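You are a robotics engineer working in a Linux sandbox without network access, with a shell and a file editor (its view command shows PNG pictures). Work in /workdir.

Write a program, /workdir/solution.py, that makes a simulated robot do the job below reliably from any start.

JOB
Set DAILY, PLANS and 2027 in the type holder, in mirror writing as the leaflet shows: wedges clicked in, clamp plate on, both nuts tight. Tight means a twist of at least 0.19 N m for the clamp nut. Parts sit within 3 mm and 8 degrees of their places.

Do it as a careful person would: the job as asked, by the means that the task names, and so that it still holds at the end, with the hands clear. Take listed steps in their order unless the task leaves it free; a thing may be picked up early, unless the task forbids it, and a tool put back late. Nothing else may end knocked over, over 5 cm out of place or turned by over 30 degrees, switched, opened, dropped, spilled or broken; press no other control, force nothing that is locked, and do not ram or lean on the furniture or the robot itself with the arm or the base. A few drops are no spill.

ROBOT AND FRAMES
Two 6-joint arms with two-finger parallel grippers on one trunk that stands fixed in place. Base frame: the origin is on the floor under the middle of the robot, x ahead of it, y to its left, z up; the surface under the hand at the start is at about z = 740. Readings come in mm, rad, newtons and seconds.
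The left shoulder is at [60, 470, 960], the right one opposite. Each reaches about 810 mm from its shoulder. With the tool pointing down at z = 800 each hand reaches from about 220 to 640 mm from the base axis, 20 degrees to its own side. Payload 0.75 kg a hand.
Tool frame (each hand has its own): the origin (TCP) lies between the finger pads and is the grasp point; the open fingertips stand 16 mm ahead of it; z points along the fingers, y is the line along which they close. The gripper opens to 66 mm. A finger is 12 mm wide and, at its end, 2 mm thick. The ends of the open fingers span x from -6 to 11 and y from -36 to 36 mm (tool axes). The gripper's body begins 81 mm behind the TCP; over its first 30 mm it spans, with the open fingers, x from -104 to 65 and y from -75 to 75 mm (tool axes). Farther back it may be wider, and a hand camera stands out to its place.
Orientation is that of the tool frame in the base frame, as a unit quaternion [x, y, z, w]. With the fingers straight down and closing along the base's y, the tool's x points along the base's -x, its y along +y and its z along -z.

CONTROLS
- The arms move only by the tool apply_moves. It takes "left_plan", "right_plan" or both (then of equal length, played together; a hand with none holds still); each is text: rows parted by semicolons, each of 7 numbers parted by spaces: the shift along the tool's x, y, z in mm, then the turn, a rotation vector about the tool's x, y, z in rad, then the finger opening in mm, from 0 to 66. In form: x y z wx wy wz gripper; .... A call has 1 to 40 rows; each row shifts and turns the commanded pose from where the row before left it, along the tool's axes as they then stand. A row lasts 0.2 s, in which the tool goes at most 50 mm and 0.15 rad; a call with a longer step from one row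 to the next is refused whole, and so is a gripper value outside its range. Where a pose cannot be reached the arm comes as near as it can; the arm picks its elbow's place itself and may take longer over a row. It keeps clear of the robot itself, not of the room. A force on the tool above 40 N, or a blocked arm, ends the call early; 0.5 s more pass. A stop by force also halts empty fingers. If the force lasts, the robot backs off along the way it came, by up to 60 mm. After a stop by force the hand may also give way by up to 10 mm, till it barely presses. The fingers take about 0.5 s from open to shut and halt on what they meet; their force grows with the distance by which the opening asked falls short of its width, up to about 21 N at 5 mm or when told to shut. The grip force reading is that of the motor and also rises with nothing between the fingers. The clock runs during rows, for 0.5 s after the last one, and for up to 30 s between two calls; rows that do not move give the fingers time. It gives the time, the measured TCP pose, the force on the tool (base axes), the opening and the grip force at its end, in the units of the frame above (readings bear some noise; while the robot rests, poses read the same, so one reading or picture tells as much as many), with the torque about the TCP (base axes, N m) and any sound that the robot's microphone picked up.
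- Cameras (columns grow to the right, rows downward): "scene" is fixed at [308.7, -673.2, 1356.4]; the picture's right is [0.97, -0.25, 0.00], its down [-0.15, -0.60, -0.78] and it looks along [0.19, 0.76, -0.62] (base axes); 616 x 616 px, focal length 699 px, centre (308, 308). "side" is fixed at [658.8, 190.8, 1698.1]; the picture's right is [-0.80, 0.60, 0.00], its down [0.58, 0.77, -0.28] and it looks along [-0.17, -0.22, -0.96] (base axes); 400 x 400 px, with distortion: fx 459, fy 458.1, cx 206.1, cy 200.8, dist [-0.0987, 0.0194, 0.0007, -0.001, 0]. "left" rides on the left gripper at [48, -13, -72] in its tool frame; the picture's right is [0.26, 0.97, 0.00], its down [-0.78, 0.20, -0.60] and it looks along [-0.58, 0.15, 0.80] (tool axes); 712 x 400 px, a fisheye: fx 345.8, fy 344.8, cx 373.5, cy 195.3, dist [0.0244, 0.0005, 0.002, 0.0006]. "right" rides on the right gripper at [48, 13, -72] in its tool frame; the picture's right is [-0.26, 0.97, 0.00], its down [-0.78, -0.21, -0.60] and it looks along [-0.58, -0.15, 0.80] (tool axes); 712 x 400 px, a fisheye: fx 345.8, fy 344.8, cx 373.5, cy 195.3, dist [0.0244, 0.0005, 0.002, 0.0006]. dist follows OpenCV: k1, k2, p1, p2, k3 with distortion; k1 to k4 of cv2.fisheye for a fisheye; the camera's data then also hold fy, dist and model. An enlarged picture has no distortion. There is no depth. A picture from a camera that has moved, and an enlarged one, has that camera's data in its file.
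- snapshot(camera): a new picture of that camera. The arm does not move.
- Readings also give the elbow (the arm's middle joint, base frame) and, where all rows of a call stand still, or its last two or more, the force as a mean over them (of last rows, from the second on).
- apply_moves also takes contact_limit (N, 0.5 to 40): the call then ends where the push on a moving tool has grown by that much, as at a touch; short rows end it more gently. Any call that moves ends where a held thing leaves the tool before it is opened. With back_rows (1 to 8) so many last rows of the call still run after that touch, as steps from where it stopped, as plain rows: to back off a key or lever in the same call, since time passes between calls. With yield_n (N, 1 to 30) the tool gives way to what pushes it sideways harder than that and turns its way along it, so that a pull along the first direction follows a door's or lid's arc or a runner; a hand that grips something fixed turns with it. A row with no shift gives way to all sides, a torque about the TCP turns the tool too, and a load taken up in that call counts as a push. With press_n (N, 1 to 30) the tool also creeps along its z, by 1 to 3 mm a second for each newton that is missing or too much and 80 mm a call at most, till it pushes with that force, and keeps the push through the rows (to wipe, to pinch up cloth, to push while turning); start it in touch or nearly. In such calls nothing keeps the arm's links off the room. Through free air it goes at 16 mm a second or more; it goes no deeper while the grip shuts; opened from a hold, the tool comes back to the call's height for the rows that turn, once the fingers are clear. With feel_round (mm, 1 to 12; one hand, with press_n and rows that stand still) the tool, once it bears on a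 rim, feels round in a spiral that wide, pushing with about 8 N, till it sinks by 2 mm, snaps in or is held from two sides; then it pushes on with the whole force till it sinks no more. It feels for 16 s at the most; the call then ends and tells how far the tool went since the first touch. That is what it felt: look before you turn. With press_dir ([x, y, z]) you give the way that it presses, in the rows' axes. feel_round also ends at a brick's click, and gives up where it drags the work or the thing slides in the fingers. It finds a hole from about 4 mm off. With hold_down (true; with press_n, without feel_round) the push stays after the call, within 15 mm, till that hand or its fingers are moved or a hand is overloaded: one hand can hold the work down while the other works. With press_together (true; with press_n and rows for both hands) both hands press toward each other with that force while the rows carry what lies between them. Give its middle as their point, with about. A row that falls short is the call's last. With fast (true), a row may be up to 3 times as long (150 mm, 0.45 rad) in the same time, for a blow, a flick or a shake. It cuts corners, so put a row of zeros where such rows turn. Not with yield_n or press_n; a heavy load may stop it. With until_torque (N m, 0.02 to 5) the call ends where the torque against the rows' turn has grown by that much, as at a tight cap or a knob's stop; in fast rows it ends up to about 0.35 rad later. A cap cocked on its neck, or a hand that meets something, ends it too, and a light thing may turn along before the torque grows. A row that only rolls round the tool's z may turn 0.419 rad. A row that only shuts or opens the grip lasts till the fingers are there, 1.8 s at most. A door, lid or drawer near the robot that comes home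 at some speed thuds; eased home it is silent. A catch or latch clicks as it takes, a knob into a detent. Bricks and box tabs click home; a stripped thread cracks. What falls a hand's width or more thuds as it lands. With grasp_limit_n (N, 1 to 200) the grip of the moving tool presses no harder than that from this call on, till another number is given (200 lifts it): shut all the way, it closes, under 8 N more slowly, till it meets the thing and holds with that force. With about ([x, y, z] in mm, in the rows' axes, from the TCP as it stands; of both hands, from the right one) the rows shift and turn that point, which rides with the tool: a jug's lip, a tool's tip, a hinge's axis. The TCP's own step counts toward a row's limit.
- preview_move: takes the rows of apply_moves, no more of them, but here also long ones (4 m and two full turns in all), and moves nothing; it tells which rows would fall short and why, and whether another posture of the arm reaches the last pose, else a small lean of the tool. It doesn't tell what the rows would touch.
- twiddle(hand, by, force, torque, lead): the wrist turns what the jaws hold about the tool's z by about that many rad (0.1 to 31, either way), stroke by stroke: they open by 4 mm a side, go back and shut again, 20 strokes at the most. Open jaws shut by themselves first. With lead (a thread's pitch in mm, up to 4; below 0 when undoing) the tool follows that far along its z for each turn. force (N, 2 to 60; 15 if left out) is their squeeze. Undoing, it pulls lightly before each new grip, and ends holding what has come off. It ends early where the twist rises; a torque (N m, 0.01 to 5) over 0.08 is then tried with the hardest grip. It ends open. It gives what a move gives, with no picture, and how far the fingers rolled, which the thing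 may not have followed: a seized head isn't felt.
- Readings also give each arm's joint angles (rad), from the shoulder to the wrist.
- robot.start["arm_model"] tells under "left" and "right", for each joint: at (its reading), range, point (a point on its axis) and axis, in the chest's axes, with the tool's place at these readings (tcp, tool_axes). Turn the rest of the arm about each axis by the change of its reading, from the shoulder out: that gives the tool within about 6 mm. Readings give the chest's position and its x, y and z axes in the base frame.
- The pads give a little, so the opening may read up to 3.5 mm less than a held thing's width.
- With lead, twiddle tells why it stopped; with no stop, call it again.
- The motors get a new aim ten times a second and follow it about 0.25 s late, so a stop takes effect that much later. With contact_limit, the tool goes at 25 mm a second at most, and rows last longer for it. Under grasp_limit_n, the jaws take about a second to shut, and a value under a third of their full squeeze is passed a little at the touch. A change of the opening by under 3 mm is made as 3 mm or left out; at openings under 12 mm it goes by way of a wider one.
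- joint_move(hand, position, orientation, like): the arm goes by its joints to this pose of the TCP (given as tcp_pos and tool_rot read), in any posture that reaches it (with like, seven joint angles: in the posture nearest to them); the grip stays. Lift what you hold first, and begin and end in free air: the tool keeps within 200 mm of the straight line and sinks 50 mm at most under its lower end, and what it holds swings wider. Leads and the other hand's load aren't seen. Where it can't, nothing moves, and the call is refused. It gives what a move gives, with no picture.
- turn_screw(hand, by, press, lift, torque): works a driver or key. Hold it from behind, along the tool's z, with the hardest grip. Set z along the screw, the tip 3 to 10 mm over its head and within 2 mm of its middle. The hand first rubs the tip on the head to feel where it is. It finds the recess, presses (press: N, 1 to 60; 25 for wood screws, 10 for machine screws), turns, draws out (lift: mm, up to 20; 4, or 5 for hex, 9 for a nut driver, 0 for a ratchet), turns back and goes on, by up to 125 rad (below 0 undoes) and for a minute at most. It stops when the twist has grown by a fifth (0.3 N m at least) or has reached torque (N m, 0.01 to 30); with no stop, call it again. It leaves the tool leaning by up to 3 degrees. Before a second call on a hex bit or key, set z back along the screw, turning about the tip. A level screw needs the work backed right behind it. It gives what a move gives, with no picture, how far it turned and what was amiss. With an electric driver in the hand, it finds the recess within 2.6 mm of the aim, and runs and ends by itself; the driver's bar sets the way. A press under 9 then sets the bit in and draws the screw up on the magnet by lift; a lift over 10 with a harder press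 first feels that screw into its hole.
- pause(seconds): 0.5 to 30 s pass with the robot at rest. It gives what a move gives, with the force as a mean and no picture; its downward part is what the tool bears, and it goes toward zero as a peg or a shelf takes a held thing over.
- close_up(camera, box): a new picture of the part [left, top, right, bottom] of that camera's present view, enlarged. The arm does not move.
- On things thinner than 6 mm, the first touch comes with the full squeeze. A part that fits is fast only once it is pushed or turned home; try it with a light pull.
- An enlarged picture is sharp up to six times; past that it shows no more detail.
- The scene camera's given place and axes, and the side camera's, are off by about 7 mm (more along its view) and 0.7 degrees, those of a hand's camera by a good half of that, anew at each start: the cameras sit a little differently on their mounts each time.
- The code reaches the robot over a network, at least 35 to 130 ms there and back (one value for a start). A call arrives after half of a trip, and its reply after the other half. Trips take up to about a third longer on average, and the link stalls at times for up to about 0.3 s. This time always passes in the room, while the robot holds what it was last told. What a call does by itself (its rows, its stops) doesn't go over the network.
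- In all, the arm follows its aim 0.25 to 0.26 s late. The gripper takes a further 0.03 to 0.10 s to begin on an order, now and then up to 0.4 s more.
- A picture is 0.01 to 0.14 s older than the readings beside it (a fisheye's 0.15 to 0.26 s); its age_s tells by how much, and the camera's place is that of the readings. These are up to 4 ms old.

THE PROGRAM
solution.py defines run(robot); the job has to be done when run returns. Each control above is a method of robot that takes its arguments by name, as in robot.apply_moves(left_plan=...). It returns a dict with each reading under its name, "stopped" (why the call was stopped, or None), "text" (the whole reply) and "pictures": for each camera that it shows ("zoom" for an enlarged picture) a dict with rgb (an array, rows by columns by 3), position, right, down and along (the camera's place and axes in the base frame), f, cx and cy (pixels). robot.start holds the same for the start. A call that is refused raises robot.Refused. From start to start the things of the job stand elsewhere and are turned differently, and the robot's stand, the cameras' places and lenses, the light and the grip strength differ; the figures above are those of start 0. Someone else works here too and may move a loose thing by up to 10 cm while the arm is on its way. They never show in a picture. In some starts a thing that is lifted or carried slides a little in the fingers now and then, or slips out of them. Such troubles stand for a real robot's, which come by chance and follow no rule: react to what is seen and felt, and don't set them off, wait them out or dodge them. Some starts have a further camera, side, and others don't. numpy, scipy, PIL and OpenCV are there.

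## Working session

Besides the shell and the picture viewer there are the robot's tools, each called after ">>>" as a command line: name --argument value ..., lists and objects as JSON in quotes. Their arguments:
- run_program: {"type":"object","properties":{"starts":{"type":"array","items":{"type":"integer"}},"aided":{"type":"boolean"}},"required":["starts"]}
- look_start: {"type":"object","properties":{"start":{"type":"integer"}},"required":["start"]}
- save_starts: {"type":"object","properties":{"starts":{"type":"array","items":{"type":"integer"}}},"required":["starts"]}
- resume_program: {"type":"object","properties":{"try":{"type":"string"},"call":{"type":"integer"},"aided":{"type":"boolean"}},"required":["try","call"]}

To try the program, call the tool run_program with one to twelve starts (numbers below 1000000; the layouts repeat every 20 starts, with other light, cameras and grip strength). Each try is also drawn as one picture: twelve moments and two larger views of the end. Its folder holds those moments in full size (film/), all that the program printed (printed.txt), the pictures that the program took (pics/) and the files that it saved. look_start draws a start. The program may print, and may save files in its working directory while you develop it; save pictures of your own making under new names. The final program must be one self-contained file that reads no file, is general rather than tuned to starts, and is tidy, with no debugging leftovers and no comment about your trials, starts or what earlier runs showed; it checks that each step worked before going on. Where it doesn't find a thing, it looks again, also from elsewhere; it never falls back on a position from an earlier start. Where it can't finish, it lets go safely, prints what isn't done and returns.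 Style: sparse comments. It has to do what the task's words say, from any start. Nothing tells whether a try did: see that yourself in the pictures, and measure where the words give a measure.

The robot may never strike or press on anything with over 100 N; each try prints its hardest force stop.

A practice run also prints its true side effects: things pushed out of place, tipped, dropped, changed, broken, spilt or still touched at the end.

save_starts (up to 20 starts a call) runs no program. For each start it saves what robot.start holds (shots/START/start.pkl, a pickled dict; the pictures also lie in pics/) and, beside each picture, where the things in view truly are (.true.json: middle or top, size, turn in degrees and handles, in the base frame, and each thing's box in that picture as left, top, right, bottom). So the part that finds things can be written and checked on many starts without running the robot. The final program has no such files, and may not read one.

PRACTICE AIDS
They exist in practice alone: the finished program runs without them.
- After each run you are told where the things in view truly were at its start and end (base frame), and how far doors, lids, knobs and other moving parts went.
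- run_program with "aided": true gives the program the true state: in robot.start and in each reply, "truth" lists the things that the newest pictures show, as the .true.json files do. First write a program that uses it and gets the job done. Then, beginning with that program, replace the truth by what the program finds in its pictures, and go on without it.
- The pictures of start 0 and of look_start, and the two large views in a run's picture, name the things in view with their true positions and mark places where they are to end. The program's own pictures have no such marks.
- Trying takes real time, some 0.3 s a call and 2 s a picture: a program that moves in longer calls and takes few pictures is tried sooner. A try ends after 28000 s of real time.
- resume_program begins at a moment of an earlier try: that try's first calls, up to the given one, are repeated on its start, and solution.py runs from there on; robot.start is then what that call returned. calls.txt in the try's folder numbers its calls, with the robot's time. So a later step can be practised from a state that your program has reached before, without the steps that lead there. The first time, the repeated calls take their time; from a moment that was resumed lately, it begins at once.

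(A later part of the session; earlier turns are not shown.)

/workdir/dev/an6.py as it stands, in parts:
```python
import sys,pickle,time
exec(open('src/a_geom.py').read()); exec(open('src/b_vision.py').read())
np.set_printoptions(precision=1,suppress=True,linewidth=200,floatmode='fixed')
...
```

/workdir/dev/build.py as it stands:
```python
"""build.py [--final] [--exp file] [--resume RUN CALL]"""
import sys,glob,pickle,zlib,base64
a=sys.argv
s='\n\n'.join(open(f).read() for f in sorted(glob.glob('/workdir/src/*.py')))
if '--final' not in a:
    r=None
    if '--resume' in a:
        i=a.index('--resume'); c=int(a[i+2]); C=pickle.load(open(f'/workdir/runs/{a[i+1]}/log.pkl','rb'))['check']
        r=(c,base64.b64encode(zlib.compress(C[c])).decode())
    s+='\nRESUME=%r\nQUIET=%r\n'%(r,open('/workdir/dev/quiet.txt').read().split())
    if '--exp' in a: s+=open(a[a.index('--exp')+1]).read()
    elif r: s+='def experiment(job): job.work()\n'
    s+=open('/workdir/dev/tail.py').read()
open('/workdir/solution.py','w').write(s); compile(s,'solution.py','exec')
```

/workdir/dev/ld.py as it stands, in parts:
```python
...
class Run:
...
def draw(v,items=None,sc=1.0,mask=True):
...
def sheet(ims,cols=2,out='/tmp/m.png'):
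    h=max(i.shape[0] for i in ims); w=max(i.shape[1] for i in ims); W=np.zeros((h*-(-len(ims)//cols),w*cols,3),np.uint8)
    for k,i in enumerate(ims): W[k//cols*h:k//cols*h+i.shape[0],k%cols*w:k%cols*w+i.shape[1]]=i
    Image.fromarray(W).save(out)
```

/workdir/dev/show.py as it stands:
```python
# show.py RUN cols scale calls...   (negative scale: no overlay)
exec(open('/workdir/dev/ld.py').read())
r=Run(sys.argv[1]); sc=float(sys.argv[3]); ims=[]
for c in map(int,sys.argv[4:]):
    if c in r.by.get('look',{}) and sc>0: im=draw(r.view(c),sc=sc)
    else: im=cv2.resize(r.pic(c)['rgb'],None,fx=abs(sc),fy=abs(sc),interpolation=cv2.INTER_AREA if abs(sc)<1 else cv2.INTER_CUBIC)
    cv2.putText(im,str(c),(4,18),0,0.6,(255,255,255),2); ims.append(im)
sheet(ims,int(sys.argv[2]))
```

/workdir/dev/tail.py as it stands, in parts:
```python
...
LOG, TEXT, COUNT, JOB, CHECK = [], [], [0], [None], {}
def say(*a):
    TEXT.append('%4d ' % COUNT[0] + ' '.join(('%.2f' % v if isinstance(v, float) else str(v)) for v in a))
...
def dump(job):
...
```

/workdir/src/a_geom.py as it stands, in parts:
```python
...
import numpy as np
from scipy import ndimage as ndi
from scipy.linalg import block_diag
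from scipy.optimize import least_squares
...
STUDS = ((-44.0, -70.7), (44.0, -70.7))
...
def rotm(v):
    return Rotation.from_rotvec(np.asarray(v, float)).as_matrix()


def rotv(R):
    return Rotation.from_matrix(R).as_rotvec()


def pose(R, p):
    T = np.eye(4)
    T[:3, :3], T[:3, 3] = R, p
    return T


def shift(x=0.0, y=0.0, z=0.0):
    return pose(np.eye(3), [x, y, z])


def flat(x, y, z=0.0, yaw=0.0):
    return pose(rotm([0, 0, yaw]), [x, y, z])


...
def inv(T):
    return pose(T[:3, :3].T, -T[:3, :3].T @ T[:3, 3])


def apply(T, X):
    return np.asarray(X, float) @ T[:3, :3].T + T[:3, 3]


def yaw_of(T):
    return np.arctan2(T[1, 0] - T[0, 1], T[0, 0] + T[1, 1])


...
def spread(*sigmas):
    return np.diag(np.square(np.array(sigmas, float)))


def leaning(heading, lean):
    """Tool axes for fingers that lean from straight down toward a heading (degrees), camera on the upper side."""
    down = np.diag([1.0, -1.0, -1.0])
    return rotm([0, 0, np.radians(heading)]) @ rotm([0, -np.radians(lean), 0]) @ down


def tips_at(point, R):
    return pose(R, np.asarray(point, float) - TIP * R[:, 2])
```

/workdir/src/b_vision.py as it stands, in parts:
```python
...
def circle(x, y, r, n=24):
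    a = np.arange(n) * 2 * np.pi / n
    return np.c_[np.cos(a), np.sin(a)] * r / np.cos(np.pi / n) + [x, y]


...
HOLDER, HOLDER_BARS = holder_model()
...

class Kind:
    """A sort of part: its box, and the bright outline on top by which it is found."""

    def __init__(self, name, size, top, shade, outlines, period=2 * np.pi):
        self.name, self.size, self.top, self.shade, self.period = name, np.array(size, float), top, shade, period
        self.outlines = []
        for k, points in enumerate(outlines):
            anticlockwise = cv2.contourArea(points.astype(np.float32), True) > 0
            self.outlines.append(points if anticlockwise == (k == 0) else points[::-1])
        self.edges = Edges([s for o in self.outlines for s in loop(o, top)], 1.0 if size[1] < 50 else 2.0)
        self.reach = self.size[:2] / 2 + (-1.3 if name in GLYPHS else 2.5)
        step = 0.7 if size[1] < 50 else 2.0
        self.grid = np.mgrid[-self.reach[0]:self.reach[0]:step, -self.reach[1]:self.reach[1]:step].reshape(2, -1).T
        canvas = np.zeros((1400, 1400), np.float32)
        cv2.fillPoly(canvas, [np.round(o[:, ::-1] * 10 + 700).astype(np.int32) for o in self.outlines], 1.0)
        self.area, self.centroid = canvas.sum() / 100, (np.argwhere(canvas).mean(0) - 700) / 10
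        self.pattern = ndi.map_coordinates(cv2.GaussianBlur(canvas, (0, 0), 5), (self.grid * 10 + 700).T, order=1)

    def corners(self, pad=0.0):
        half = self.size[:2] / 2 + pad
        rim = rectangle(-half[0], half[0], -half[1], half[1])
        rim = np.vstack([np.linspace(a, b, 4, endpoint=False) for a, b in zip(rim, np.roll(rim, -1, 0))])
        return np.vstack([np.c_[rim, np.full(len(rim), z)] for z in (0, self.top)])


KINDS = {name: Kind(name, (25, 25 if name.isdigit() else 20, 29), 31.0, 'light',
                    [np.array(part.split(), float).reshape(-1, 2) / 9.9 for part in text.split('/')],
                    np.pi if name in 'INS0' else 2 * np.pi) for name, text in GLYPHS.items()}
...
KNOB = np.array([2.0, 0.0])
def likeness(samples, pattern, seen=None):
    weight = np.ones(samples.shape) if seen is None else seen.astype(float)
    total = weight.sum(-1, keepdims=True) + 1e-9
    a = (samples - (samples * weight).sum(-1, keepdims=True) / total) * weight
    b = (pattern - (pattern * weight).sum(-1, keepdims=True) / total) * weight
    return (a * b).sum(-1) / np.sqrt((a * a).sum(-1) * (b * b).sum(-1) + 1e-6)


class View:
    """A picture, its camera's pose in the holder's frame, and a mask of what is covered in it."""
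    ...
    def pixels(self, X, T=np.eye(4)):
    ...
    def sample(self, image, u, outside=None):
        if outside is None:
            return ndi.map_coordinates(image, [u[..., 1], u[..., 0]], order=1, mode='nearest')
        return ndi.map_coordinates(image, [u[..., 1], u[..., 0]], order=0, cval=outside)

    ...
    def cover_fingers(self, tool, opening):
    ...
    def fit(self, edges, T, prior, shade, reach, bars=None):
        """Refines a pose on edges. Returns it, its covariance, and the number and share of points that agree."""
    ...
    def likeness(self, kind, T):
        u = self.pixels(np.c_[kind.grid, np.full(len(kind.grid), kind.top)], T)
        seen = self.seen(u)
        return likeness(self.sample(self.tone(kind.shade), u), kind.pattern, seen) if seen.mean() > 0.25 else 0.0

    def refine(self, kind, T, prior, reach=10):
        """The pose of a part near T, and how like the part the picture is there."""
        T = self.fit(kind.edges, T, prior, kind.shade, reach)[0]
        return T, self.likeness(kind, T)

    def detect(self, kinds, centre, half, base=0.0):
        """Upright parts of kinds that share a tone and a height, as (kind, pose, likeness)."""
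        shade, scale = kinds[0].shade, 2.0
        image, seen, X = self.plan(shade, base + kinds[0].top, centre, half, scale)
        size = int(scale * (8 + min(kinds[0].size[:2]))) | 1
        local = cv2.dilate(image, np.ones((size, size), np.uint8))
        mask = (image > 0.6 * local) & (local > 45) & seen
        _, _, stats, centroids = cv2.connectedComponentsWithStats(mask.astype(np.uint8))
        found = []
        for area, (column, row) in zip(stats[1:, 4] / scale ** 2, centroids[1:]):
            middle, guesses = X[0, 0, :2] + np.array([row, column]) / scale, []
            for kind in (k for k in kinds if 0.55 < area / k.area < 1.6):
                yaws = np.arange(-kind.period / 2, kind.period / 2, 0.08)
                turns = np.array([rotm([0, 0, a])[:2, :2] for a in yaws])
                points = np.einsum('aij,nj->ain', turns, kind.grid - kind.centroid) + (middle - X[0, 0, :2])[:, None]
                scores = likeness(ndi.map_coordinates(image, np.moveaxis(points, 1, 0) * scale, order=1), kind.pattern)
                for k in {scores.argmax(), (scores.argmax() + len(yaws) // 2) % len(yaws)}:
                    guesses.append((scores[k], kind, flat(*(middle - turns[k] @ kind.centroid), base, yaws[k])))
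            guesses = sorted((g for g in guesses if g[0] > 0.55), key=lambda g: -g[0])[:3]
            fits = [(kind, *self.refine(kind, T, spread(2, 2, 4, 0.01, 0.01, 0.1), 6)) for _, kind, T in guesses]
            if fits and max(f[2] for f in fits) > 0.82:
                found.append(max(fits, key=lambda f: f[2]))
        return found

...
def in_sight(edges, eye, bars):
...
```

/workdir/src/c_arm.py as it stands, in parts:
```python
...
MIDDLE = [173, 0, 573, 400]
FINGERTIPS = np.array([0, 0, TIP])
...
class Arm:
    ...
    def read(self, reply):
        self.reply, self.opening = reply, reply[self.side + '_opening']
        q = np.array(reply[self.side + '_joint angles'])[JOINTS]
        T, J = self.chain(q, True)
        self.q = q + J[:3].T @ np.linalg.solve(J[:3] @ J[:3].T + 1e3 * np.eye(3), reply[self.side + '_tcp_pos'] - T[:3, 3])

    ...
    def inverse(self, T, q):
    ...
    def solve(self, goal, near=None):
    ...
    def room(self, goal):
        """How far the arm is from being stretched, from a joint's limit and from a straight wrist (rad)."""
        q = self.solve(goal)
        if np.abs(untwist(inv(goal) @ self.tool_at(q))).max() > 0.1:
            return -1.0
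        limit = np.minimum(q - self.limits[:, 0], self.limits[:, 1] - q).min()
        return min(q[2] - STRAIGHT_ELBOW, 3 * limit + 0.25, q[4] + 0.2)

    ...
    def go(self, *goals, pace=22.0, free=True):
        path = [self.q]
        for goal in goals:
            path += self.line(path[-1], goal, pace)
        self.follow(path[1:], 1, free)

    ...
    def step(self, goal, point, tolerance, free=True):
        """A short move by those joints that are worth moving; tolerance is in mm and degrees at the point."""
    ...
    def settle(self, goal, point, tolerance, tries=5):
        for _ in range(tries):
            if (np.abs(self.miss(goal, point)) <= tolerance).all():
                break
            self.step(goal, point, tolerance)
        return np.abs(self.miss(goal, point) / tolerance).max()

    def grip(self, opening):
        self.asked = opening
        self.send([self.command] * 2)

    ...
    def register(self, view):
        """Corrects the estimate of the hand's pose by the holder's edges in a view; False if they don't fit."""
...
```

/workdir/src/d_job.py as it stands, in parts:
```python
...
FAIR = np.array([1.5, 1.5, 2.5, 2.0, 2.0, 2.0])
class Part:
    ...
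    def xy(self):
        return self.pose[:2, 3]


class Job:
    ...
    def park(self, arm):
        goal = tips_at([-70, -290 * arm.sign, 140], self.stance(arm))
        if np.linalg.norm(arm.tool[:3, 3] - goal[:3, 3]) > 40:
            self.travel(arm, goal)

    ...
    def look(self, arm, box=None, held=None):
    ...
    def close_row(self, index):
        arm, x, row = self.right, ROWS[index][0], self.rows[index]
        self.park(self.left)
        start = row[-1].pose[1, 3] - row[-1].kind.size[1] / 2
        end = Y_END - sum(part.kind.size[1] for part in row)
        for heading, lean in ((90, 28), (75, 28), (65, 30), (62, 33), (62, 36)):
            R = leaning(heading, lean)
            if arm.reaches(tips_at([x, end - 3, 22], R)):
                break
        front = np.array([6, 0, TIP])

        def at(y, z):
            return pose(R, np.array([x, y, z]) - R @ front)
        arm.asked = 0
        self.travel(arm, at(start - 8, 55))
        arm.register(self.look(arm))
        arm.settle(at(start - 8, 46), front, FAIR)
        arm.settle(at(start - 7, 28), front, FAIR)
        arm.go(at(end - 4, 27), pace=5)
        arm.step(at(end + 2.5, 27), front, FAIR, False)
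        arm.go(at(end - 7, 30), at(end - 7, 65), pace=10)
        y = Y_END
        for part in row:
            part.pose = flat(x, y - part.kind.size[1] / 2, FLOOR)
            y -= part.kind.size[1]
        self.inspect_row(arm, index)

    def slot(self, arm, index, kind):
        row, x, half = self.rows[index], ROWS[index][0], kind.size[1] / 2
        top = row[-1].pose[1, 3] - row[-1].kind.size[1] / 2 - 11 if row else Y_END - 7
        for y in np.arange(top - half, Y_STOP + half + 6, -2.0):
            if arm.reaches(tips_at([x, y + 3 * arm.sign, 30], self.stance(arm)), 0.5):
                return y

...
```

```bash
cd /workdir && sed -i 's/arm.reaches(tips_at(\[x, end - 3, 22\], R))/arm.room(tips_at([x, end - 3, 22], R)) > 0.45/; s/arm.reaches(tips_at(\[x, y + 3 \* arm.sign, 30\], self.stance(arm)), 0.5)/arm.room(tips_at([x, y + 3 * arm.sign, 30], self.stance(arm))) > 0.5/' src/d_job.py && cat > dev/e3.py <<'EOF'
def lead(arm, tag): say(tag, 'lead', np.round((arm.inverse(arm.command, arm.q) - arm.q) * 1e3), 'tip', apply(arm.tool, FINGERTIPS), arm.reply[arm.side + '_contact_force'], arm.reply[arm.side + '_moment'])
def experiment(job):
    R = job.robot
    for a in (job.left, job.right): a.rising, a.falling = np.array([[6, -7, -2, 6, 2, 5], [-6, -38, -20, -2, -3, -5]]) * 1e-3
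    job.park(job.right)
    arm = job.left; part = next(p for p in job.parts if p.kind.name == 'plate'); kind = part.kind
    def check(held):
        view = job.look(arm, held=(kind, held)); arm.register(view)
        bare = View(view.picture, view.camera); bare.cover_fingers(arm.tool, arm.opening)
        T, alike = bare.refine(kind, arm.tool @ held, spread(2, 2, 2, 0.03, 0.03, 0.04), 14)
        return inv(arm.tool) @ T
    H = 47
    local = tips_at([KNOB[0] + 3.5 * np.cos(np.radians(H)), 3.5 * np.sin(np.radians(H)), 9], leaning(H, 28))
    arm.asked = 36
    goal = shift(z=45) @ part.pose @ local
    arm.go(pose(goal[:3, :3], [30, 230, 150])); arm.go(shift(z=60) @ goal, goal)
    view = arm.look(); T, alike = view.refine(kind, part.pose, spread(4, 4, 4, 0.01, 0.01, 0.03), 20)
    part.pose = flat(*T[:3, 3], yaw_of(T)); goal = part.pose @ local
    arm.settle(shift(z=18) @ goal, FINGERTIPS, FAIR); arm.step(shift(z=5) @ goal, FINGERTIPS, FAIR); arm.settle(goal, FINGERTIPS, FAIR * [.8, .8, .5, 1, 1, 1], 3)
    tool = arm.tool; arm.grip(0)
    held = inv(tool) @ part.pose
    held = shift(y=-apply(held, [*KNOB, 10])[1]) @ held
    goal = flat(0, -56.7, 62, -np.pi / 2) @ inv(held)
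    say('room', arm.room(goal), arm.solve(goal) * 10)
    arm.go(shift(z=85) @ arm.tool)
    arm.go(shift(z=25) @ goal, goal)
    held = check(held)
    tol = np.array([0.7, 0.7, 1.5, 1, 1, 0.5]); mid = lambda: apply(held, [14, 0, 0])
    arm.settle(flat(0, -56.7, 46, -np.pi / 2) @ inv(held), mid(), FAIR)
    held = check(held); R.close_up(camera='left', box=MIDDLE)
    arm.settle(flat(0, -56.7, 43, -np.pi / 2) @ inv(held), mid(), tol)
    arm.step(flat(0, -56.7, 37, -np.pi / 2) @ inv(held), mid(), tol, False)
    held = check(held)
    arm.step(flat(0, -56.7, 29, -np.pi / 2) @ inv(held), mid(), tol, False)
    held = check(held)
    CHECK[COUNT[0]] = dump(job)
    arm.grip(30); arm.go(shift(z=50) @ arm.tool); part.pose, part.fitted = flat(0, -56.7, 28, -np.pi / 2), True
    check(inv(arm.tool) @ part.pose)
    job.park(arm)
EOF
python3 dev/build.py --exp dev/e3.py --resume 012_start0 26
```

```text
(no output)
```

>>> resume_program --try "012_start0" --call 26

```text
start 0: the program ran to its end; ended at 114 s after 34 calls; force stops 0; side effects: none; picture: runs/014_start0/film.png
truly, at the start (base frame, mm): type holder middle [485.0, 0.0, 769.0], turned -90.0 degrees; letter y block middle [440.0, -208.0, 764.0], turned -90.0 degrees; letter l block middle [440.0, 266.0, 764.0], turned -90.0 degrees; letter i block middle [505.0, -324.0, 764.0], turned -90.0 degrees; letter a block middle [505.0, 150.0, 764.0], turned -90.0 degrees; letter d block middle [440.0, -324.0, 764.0], turned -90.0 degrees; letter s block middle [440.0, 150.0, 764.0], turned -90.0 degrees; letter n block middle [505.0, -208.0, 764.0], turned -90.0 degrees; letter a block middle [505.0, 266.0, 764.0], turned -90.0 degrees; letter l block middle [440.0, -150.0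, 764.0], turned -90.0 degrees; letter p block middle [440.0, 324.0, 764.0], turned -90.0 degrees; figure seven block middle [505.0, -266.0, 764.0], turned -90.0 degrees; figure two block middle [505.0, 208.0, 764.0], turned -90.0 degrees; figure zero block middle [440.0, -266.0, 764.0], turned -90.0 degrees; figure two block middle [440.0, 208.0, 764.0], turned -90.0 degrees; clamp plate middle [606.0, 220.0, 757.0], turned 0.0 degrees
truly, at the end (base frame, mm): type holder middle [485.0, 0.0, 769.0], turned -90.0 degrees; letter y block middle [440.0, -208.0, 764.0], turned -90.0 degrees; letter l block middle [440.0, 266.0, 764.0], turned -90.0 degrees; letter i block middle [505.0, -324.0, 764.0], turned -90.0 degrees; letter a block middle [505.0, 150.0, 764.0], turned -90.0 degrees; letter d block middle [440.0, -324.0, 764.0], turned -90.0 degrees; letter s block middle [440.0, 150.0, 764.0], turned -90.0 degrees; letter n block middle [505.0, -208.0, 764.0], turned -90.0 degrees; letter a block middle [505.0, 266.0, 764.0], turned -90.0 degrees; letter l block middle [440.0, -150.0, 764.0], turned -90.0 degrees; letter p block middle [440.0, 324.0, 764.0], turned -90.0 degrees; figure seven block middle [505.0, -266.0, 764.0], turned -90.0 degrees; figure two block middle [505.0, 208.0, 764.0], turned -90.0 degrees; figure zero block middle [440.0, -266.0, 764.0], turned -90.0 degrees; figure two block middle [440.0, 208.0, 764.0], turned -90.0 degrees; clamp plate middle [478.0, -45.0, 788.0], turned -90.0 degrees
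calls 60 real 116 cpu 2
```

```bash
cd /workdir && cut -c1-200 runs/014_start0/log.txt; python3 - <<'EOF'
exec(open('/workdir/dev/ld.py').read())
r=Run('014'); print(sorted(r.file))
EOF
```

```text
  27    mv r 13 tip [ -69.5 -289.2  139.5] err [ 0.5  0.8 -0.5] dq [ 1  1  2  6 -6 -4] 
  29    mv l 31 tip [ 34.5 234.5 135.2] err [-0.5 -1.1 -0.7] dq [ 0 -2  3  5 -6  4] 
  30    mv l 14 tip [129.3 223.6  52.3] err [-0.5  0.4 -2.0] dq [ 0  2  3 -1 -2  6] 
  31   look l  [-1.4  0.3  0.1]
  31   fit plate [130.6 220.6   5.9] [ 0.2  0.1 -0.0] moved [ 5.1 -0.0  5.6] 0.45
  32    mv l 4 tip [136.0 225.1  31.3] err [ 1.2  1.8 -1.5] dq [-5  3 -2  3 -3 -5] 
  33    mv l 3 tip [133.8 224.7  28.6] err [-1.3  1.6 -2.7] dq [-1  3  3  1  2  4] 
  34    mv l 3 tip [135.6 222.6  34.0] err [ 0.6 -1.3  0.8] dq [ 1 -2  2  0 -6 -1] 
  35    mv l 3 tip [135.4 222.6  20.4] err [ 0.6 -0.7  0.5] dq [ 0 -2  2  1 -5  0] 
  36    mv l 3 tip [134.2 223.3  12.0] err [-0.3  0.3 -3.0] dq [ 0  8 -6  0  3 -1] 
  37    mv l 3 tip [134.1 220.6  13.7] err [-1.5 -2.2 -0.5] dq [4 0 0 3 0 0] 
  38    mv l 3 tip [133.6 222.7  14.7] err [-1.2 -0.3 -0.3] dq [ 0  0 -1  5  4 -4] 
  38    settled 1.13
  39   grip l 0 11.20 20.90
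  39 room 0.59 [  9.1  10.1   7.9  -1.1   8.7 -29.0]
  40    mv l 6 tip [132.3 222.6  96.0] err [-1.3 -1.4 -4.3] dq [ 2  6  0  3 -2  0] 
  41    mv l 20 tip [  0.5 -60.2  68.7] err [-1.1  0.1 -2.1] dq [  2  12 -22   0  24  -4] 
  42   look l  [-0.7  0.7  0.2]
  42   reg l True 112 0.76 d [ 3.8  3.0 -3.5] [0.7 0.7 0.3]
  42   fit plate [  2.7 -50.9  57.2] [ -0.0   2.4 -92.6] moved [0.1 2.5 0.7] 0.28
  43    mv l 6 tip [  4.6 -62.9  61.2] err [ 2.9 -0.0  6.9] dq [-3 -9 -3  0  2 -3] 
  44    mv l 3 tip [  1.9 -63.0  55.4] err [-0.0 -0.1  1.2] dq [ 0 -2  1  1  1  1] 
  45   look l  [-1.2  1.0 -1.7]
  45   reg l True 137 0.80 d [-0.1  0.1  0.7] [ 0.1 -0.1 -0.1]
  45   fit plate [ -0.4 -53.2  45.5] [ -0.1   1.9 -87.2] moved [-0.2  3.7 -2.7] 0.53
  47    mv l 4 tip [ -0.0 -66.4  54.5] err [-1.4  0.2  0.3] dq [ 1 -1 -2  5  8 -7] 
  48    mv l 3 tip [  1.2 -65.4  54.5] err [-0.1  1.1 -0.6] dq [ 0  0  0 -1  5  2] 
  49    mv l 3 tip [  1.9 -66.7  54.9] err [ 0.2 -0.4 -0.2] dq [ 0  0  1  0 -4  0] 
  50    mv l 3 tip [  1.9 -66.7  54.8] err [ 0.0 -0.0 -0.1] dq [ 0  1 -1  0  1 -4] 
  51    mv l 3 tip [  2.3 -66.6  55.2] err [0.4 0.1 0.4] dq [ 0  0 -2 -4  2 -2] 
  51    settled 1.39
  52    mv l 3 tip [  2.6 -67.6  51.8] err [ 0.6 -1.4  3.7] dq [ 0 -5  0  0 -4  2] C
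  53   look l  [-0.2  0.8  0.3]
  53   reg l True 101 0.79 d [ 0.3  0.6 -1.0] [ 0.0  0.2 -0.0]
  53   fit plate [  1.3 -57.4  40.3] [  0.3   1.3 -89.9] moved [-0.0 -0.1  0.2] 0.54
  54    mv l 4 tip [  3.9 -70.2  51.0] err [ 2.7 -3.7 11.1] dq [  0  -8 -16   2   5   2] C
  55   look l  [-0.2  0.8 -0.0]
  55   reg l True 97 0.76 d [ 0.4  0.2 -0.4] [0.0 0.1 0.0]
  55   fit plate [  2.8 -60.8  39.7] [ -1.0   0.2 -90.3] moved [-0.0 -0.2 -0.1] 0.54
  56   grip l 30 30.20 0.30
  57    mv l 5 tip [  6.0 -71.1 110.3] err [ 0.5 -1.0  9.4] dq [  0 -11  -7   2   8   0] 
  58   look l  [-0.2  0.9  0.3]
  58   reg l True 98 0.64 d [ 0.1  0.5 -1.0] [-0.0 -0.1 -0.2]
  58   fit plate [ -3.6 -51.6  27.9] [ -0.0   0.7 -90.1] moved [-3.6  4.7  0.6] 0.50
  60    mv l 46 tip [-73.0 291.0 137.5] err [-3.0  1.0 -2.5] dq [-1  0 10  0 -1 -1] 
[31, 42, 45, 46, 53, 55, 58]
```

```bash
cd /workdir && python3 dev/show.py 014 2 -1 31 42 45 53 55 58
```

```text
(no output)
```

View /tmp/m.png

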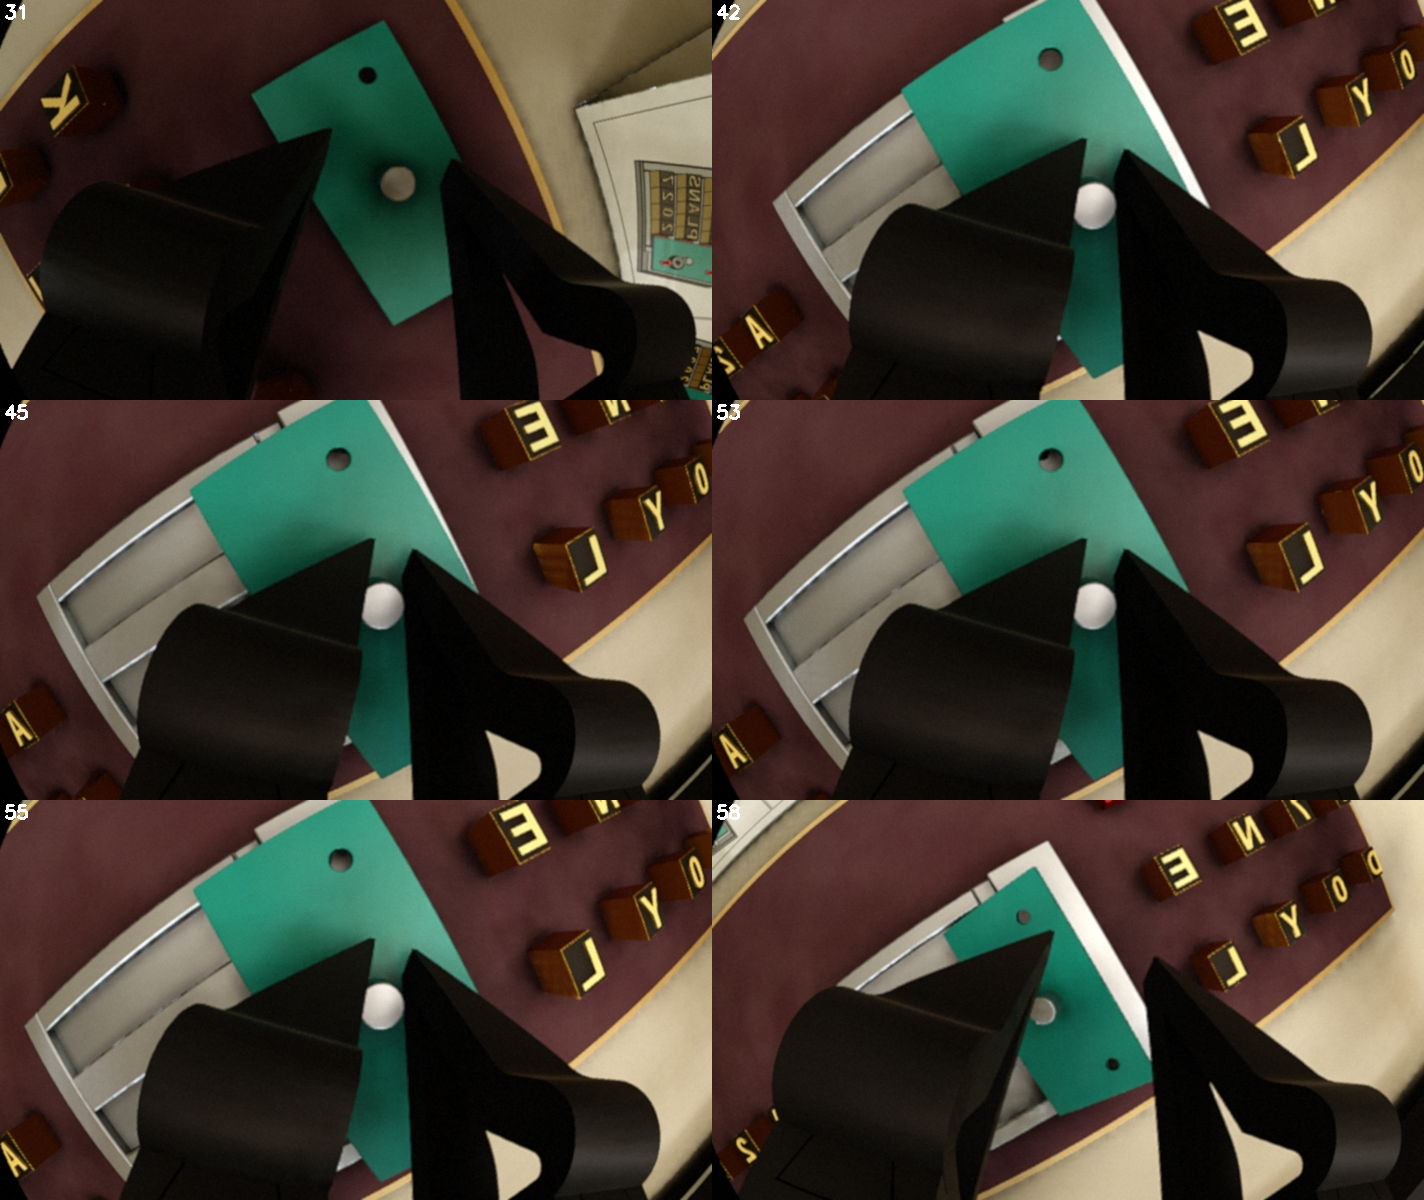

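```bash
cd /workdir && cat > /tmp/t.py <<'EOF'
exec(open('/workdir/dev/ld.py').read())
r=Run('014'); kind=KINDS['plate']; ims=[]
for c,T in ((31,pose(rotm(np.radians([0.2,.1,0])),[130.6,220.6,5.9])),(53,pose(rotm(np.radians([0.3,1.3,-89.9])),[1.3,-57.4,40.3]))):
    v=r.view(c)
    knob=np.c_[circle(2,0,7,24),np.full(24,16)]
    items=[(kind.edges.X,T),(knob,T)]+([(HOLDER.X[in_sight(HOLDER,v.camera[:3,3],HOLDER_BARS)],np.eye(4))]+[(np.c_[circle(*s,3,10),np.full(10,41)],np.eye(4)) for s in STUDS] if c>40 else [])
    ims.append(draw(v,items,2.0,False)); 
sheet(ims,1)
EOF
python3 /tmp/t.py
```

```text
(no output)
```

View /tmp/m.png

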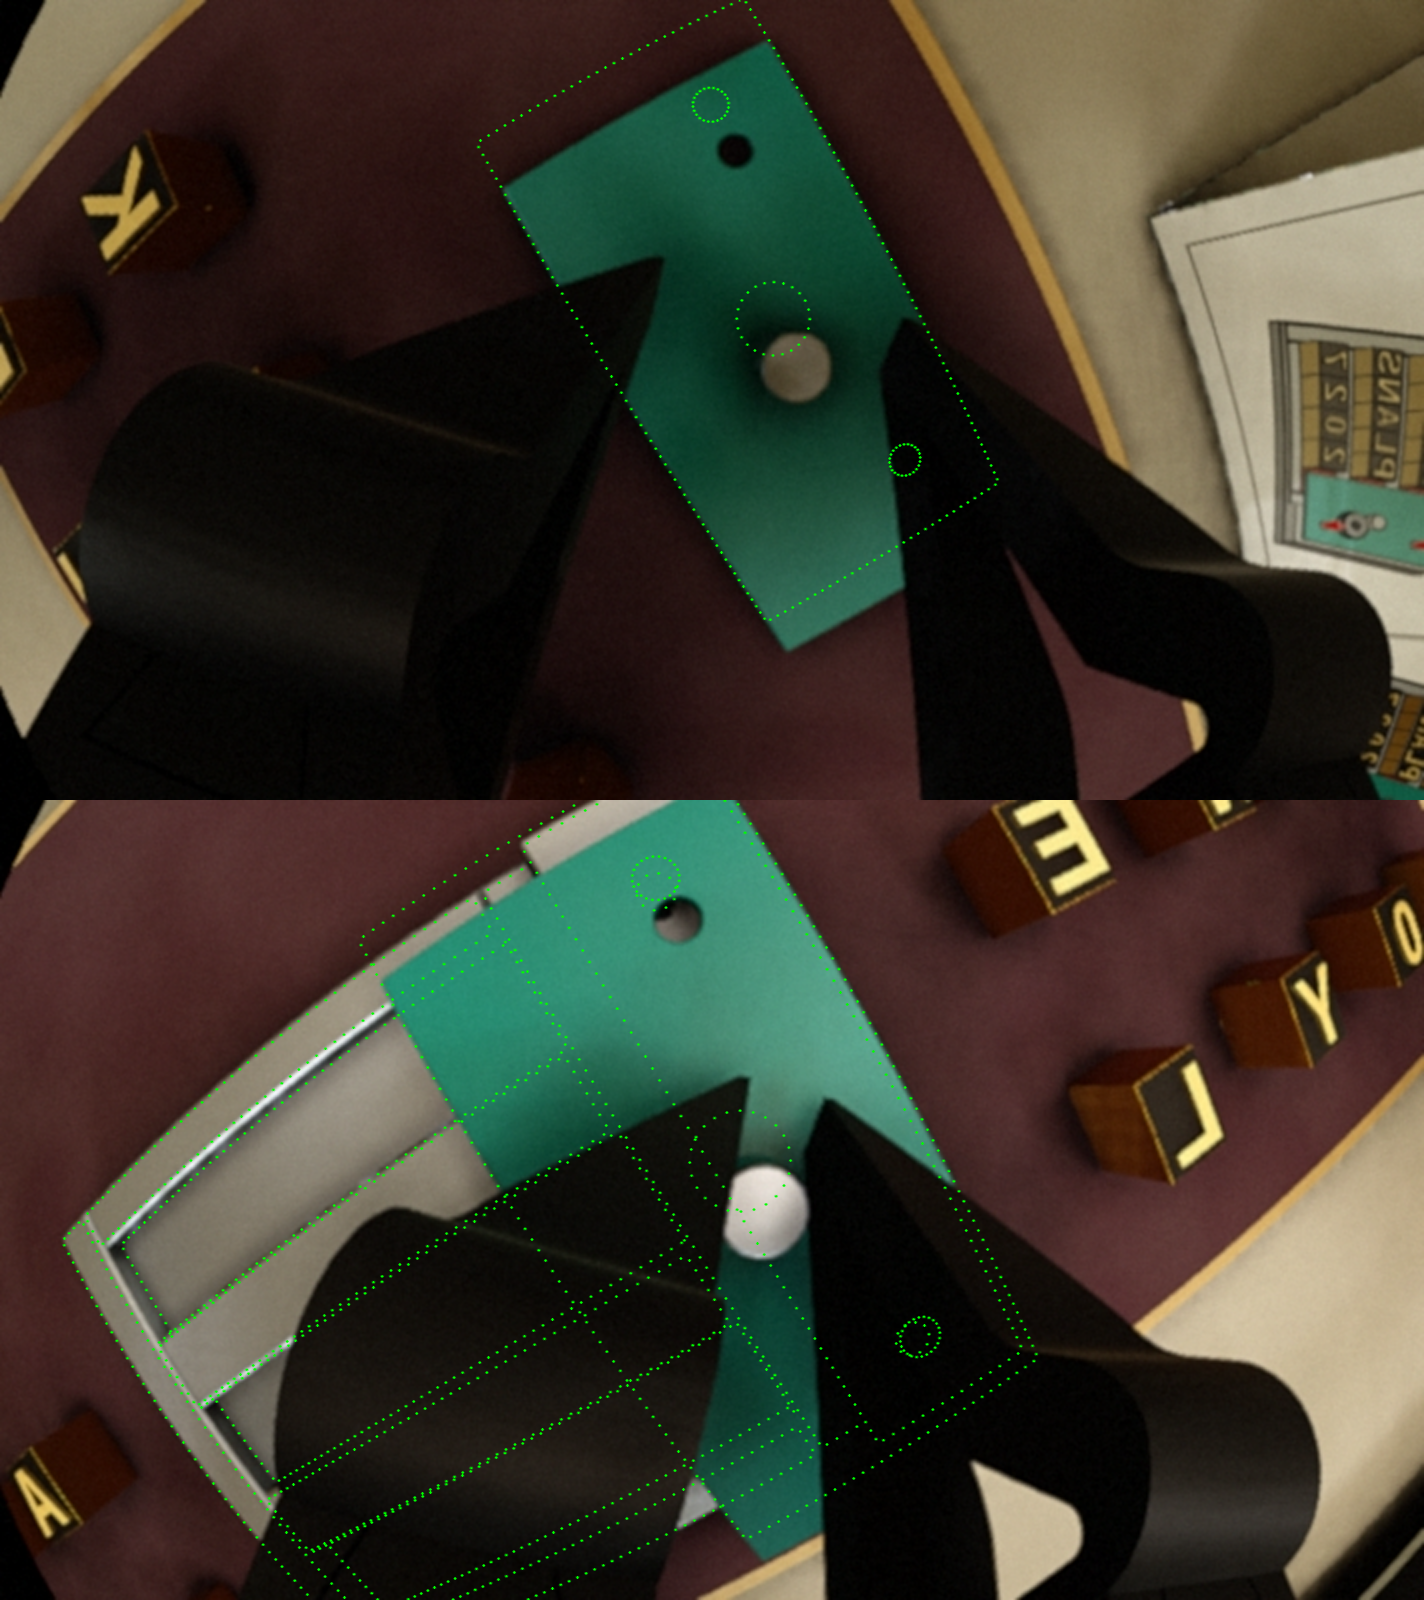

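```bash
cd /workdir && python3 - <<'EOF'
s=open('src/b_vision.py').read()
s=s.replace("""        step = 0.7 if size[1] < 50 else 2.0
        self.grid = np.mgrid[-self.reach[0]:self.reach[0]:step, -self.reach[1]:self.reach[1]:step].reshape(2, -1).T
""","""        self.step = 0.7 if size[1] < 50 else 2.0
        self.counts = (self.reach / self.step).astype(int)
        self.grid = lattice(self.counts, self.step).reshape(-1, 2)
""")
s=s.replace("""class Kind:""","""def lattice(counts, step):
    return np.moveaxis(np.mgrid[-counts[0]:counts[0] + 1, -counts[1]:counts[1] + 1], 0, -1) * step


def raised(points, z):
    return np.concatenate([points, np.full(points.shape[:-1] + (1,), z)], -1)


class Kind:""")
s=s.replace("np.c_[kind.grid, np.full(len(kind.grid), kind.top)]","raised(kind.grid, kind.top)")
s=s.replace("np.c_[rim, np.full(len(rim), z)]","raised(rim, z)")
s=s.replace("""    def detect(self""","""    def locate(self, kind, T, prior, radius):
        \"\"\"As refine, for a part that may lie up to a radius (mm) to the side of T.\"\"\"
        n = int(radius / kind.step)
        u = self.pixels(raised(lattice(kind.counts + n, kind.step), kind.top), T)
        image, seen = (sliding_window_view(a, 2 * kind.counts + 1).reshape((2 * n + 1) ** 2, -1)
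                       for a in (self.sample(self.tone(kind.shade), u), self.seen(u)))
        best = (likeness(image, kind.pattern, seen) * (seen.mean(1) > 0.25)).argmax()
        return self.refine(kind, T @ shift(*lattice((n, n), kind.step).reshape(-1, 2)[best]), prior)

    def detect(self""")
open('src/b_vision.py','w').write(s)
s=open('src/a_geom.py').read()
s=s.replace("from scipy import ndimage as ndi\n","from numpy.lib.stride_tricks import sliding_window_view\nfrom scipy import ndimage as ndi\n")
open('src/a_geom.py','w').write(s)
EOF
cat > /tmp/t.py <<'EOF'
exec(open('/workdir/dev/ld.py').read())
r=Run('014'); kind=KINDS['plate']; ims=[]
np.set_printoptions(precision=2)
old=tone
for name,f in (('lin',old),('sat',lambda rgb,n: old(rgb,n) if n!='green' else (lambda r,g: 200*np.clip((g-r+3)/(0.22*(g+r)+8),0,1))(*np.moveaxis(rgb.astype(np.float32),-1,0)[:2]))):
  tone=f
  for c,T in ((31,flat(125.4,220.6,0.3)),(42,flat(2.7,-51,57,-1.6)),(45,flat(0,-53,45,-1.55)),(53,flat(1.3,-57.4,40.3,-1.57)),(55,flat(2.8,-60.8,39.7,-1.57))):
    v=r.view(c); v=View(v.picture,v.camera); L=r.by['look'][c][3]; tool=v.camera@inv(L['mount']); v.cover_fingers(tool,L['opening'])
    t=time.time(); T2,a=v.locate(kind,T,spread(3,3,4,0.03,0.03,0.04),20); T2,a=v.refine(kind,T2,spread(3,3,4,0.03,0.03,0.04),6); t=time.time()-t
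    o=v.fit(kind.edges,T2,spread(3,3,4,0.03,0.03,0.04),'green',4)
    H=inv(tool)@T2
    print(name,c,T2[:3,3],np.degrees(rotv(T2[:3,:3]@rotm([0,0,-yaw_of(T2)]))),np.degrees(yaw_of(T2)),'like %.2f'%a,o[2],'%.2f'%o[3],'held',H[:3,3],np.degrees(rotv(H[:3,:3])),'%.2fs'%t)
    if c==53: ims.append(draw(v,[(kind.edges.X,T2),(raised(circle(2,0,7,24),16),T2)],2.0,False))
sheet(ims[:1],1)
EOF
python3 /tmp/t.py
```

```text
lin 31 [130.49 209.57   5.52] [ 0.17 -1.82 -0.00] -0.01663397810045172 like 0.80 138 0.97 held [-30.41  10.61  52.68] [150.60  65.56  34.90] 0.06s
lin 42 [ -4.97 -47.08  54.52] [0.29 1.46 0.00] -89.57518265531733 like 0.75 117 1.01 held [-17.06  -1.00  19.21] [150.60  64.30  37.68] 0.05s
lin 45 [ -8.00 -53.40  45.47] [-0.88  1.07 -0.00] -87.18664973405278 like 0.75 117 1.01 held [-17.08  -0.96  19.07] [150.45  64.07  37.22] 0.05s
lin 53 [ -6.56 -57.19  40.32] [-1.32  0.65  0.00] -89.93895522510745 like 0.76 118 0.99 held [-17.04  -0.73  18.61] [149.85  63.83  36.90] 0.05s
lin 55 [ -5.34 -60.54  39.77] [-3.02  0.86 -0.00] -90.29310917084076 like 0.77 118 1.00 held [-17.06  -0.47  18.54] [148.96  63.95  36.81] 0.05s
sat 31 [130.24 209.45   6.73] [ 0.99 -2.48  0.00] -0.06756246470455014 like 0.86 118 0.83 held [-30.06  10.50  51.50] [151.23  65.94  33.64] 0.04s
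sat 42 [ -4.79 -47.00  54.63] [0.42 1.31 0.00] -89.55324198005515 like 0.85 102 0.88 held [-16.95  -1.18  19.15] [150.75  64.40  37.79] 0.04s
sat 45 [ -7.92 -53.28  45.54] [-0.87  0.82  0.00] -87.21606695588805 like 0.85 102 0.88 held [-17.06  -1.10  19.00] [150.63  64.26  37.12] 0.04s
sat 53 [ -6.58 -57.21  40.78] [-0.82  0.57  0.00] -89.9259794361586 like 0.86 101 0.85 held [-16.82  -0.70  18.22] [149.92  64.00  37.56] 0.05s
sat 55 [ -5.37 -60.54  40.20] [-2.48  0.74 -0.00] -90.2979717993132 like 0.86 99 0.84 held [-16.86  -0.45  18.16] [149.03  64.19  37.50] 0.05s
```

View /tmp/m.png

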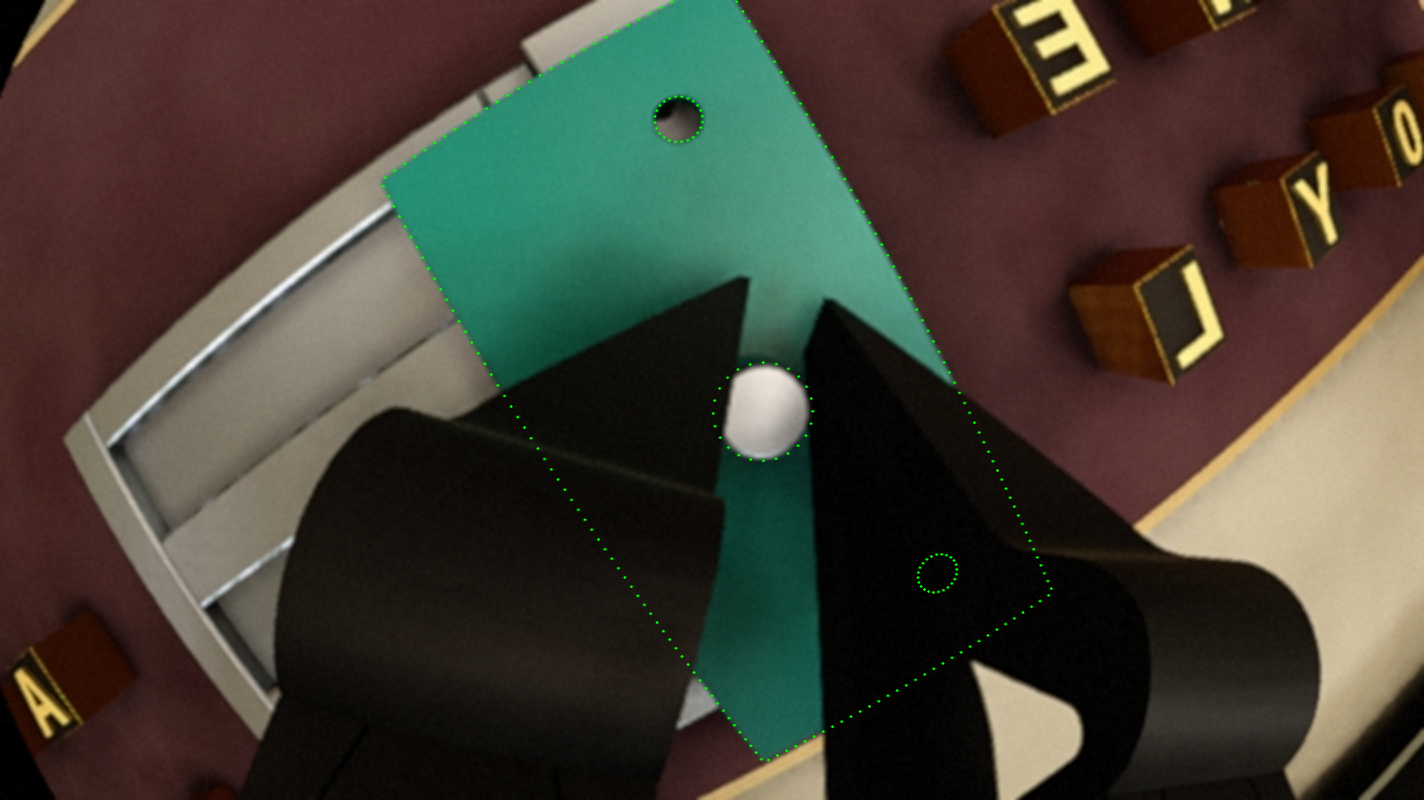

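```bash
cd /workdir && python3 - <<'EOF'
s=open('dev/e3.py').read()
s=s.replace("T, alike = view.refine(kind, part.pose, spread(4, 4, 4, 0.01, 0.01, 0.03), 20)","T, alike = view.locate(kind, part.pose, spread(3, 3, 5, 0.01, 0.01, 0.03), 24)")
s=s.replace("bare.refine(kind, arm.tool @ held, spread(2, 2, 2, 0.03, 0.03, 0.04), 14)","bare.locate(kind, arm.tool @ held, spread(2, 2, 2, 0.03, 0.03, 0.04), 8)")
s=s.replace("; R.close_up(camera='left', box=MIDDLE)","")
s+='''    CHECK[COUNT[0]] = dump(job); say('== plate done')
    arm = job.right; part = min((p for p in job.parts if p.kind.name == 'nut'), key=lambda p: -p.xy[1]); kind = part.kind
    H = 55
    local = tips_at([2 * np.cos(np.radians(H)), 2 * np.sin(np.radians(H)), 4.5], leaning(H, 22))
    arm.asked = 46
    goal = shift(z=40) @ part.pose @ local
    say('room', arm.room(goal), arm.room(flat(*STUDS[0], 41) @ local), arm.room(flat(*STUDS[1], 41) @ local))
    arm.go(shift(z=60) @ goal, goal)
    view = arm.look(); T, alike = view.locate(kind, part.pose, spread(3, 3, 5, 0.01, 0.01, 0.001), 18)
    part.pose = flat(*T[:3, 3]); goal = part.pose @ local
    arm.settle(shift(z=18) @ goal, FINGERTIPS, FAIR); arm.step(shift(z=5) @ goal, FINGERTIPS, FAIR); arm.settle(goal, FINGERTIPS, FAIR * [.8, .8, .4, 1, 1, 1], 4)
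    tool = arm.tool; arm.grip(0)
    held = inv(tool) @ part.pose
    held = shift(y=-apply(held, [0, 0, 5])[1]) @ held
    arm.go(shift(z=70) @ arm.tool)
    goal = flat(*STUDS[0], 60) @ inv(held)
    arm.go(shift(z=10) @ goal, goal)
    held = check(held)
    tol = np.array([0.5, 0.5, 1.2, 1.5, 1.5, 3]); mid = lambda: apply(held, [0, 0, 0])
    arm.settle(flat(*STUDS[0], 46) @ inv(held), mid(), FAIR)
    held = check(held)
    arm.settle(flat(*STUDS[0], 43) @ inv(held), mid(), tol)
    CHECK[COUNT[0]] = dump(job); say('== over stud', held.tolist())
    arm.step(flat(*STUDS[0], 38) @ inv(held), mid(), tol, False)
    held = check(held)
    arm.step(flat(*STUDS[0], 33) @ inv(held), mid(), tol, False)
    held = check(held); R.close_up(camera='right', box=[273, 80, 473, 280])
    say('== on stud', held.tolist())
'''
open('dev/e3.py','w').write(s)
EOF
python3 dev/build.py --exp dev/e3.py --resume 012_start0 26
```

```text
(no output)
```

>>> resume_program --try "012_start0" --call 26

```text
start 0: the program ran to its end; ended at 143 s after 56 calls; force stops 0; side effects: ty nut0 is still touched; picture: runs/015_start0/film.png
truly, at the start (base frame, mm): type holder middle [485.0, 0.0, 769.0], turned -90.0 degrees; letter y block middle [440.0, -208.0, 764.0], turned -90.0 degrees; letter l block middle [440.0, 266.0, 764.0], turned -90.0 degrees; letter i block middle [505.0, -324.0, 764.0], turned -90.0 degrees; letter a block middle [505.0, 150.0, 764.0], turned -90.0 degrees; letter d block middle [440.0, -324.0, 764.0], turned -90.0 degrees; letter s block middle [440.0, 150.0, 764.0], turned -90.0 degrees; letter n block middle [505.0, -208.0, 764.0], turned -90.0 degrees; letter a block middle [505.0, 266.0, 764.0], turned -90.0 degrees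; letter l block middle [440.0, -150.0, 764.0], turned -90.0 degrees; letter p block middle [440.0, 324.0, 764.0], turned -90.0 degrees; figure seven block middle [505.0, -266.0, 764.0], turned -90.0 degrees; figure two block middle [505.0, 208.0, 764.0], turned -90.0 degrees; figure zero block middle [440.0, -266.0, 764.0], turned -90.0 degrees; figure two block middle [440.0, 208.0, 764.0], turned -90.0 degrees; clamp plate middle [606.0, 220.0, 757.0], turned 0.0 degrees
truly, at the end (base frame, mm): type holder middle [485.0, 0.0, 769.0], turned -90.0 degrees; letter y block middle [440.0, -208.0, 764.0], turned -90.0 degrees; letter l block middle [440.0, 266.0, 764.0], turned -90.0 degrees; letter i block middle [505.0, -324.0, 764.0], turned -90.0 degrees; letter a block middle [505.0, 150.0, 764.0], turned -90.0 degrees; letter d block middle [440.0, -324.0, 764.0], turned -90.0 degrees; letter s block middle [440.0, 150.0, 764.0], turned -90.0 degrees; letter n block middle [505.0, -208.0, 764.0], turned -90.0 degrees; letter a block middle [505.0, 266.0, 764.0], turned -90.0 degrees; letter l block middle [440.0, -150.0, 764.0], turned -90.0 degrees; letter p block middle [440.0, 324.0, 764.0], turned -90.0 degrees; figure seven block middle [505.0, -266.0, 764.0], turned -90.0 degrees; figure two block middle [505.0, 208.0, 764.0], turned -90.0 degrees; figure zero block middle [440.0, -266.0, 764.0], turned -90.0 degrees; figure two block middle [440.0, 208.0, 764.0], turned -90.0 degrees; clamp plate middle [485.0, -56.0, 785.0], turned -90.0 degrees
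calls 82 real 170 cpu 3
```

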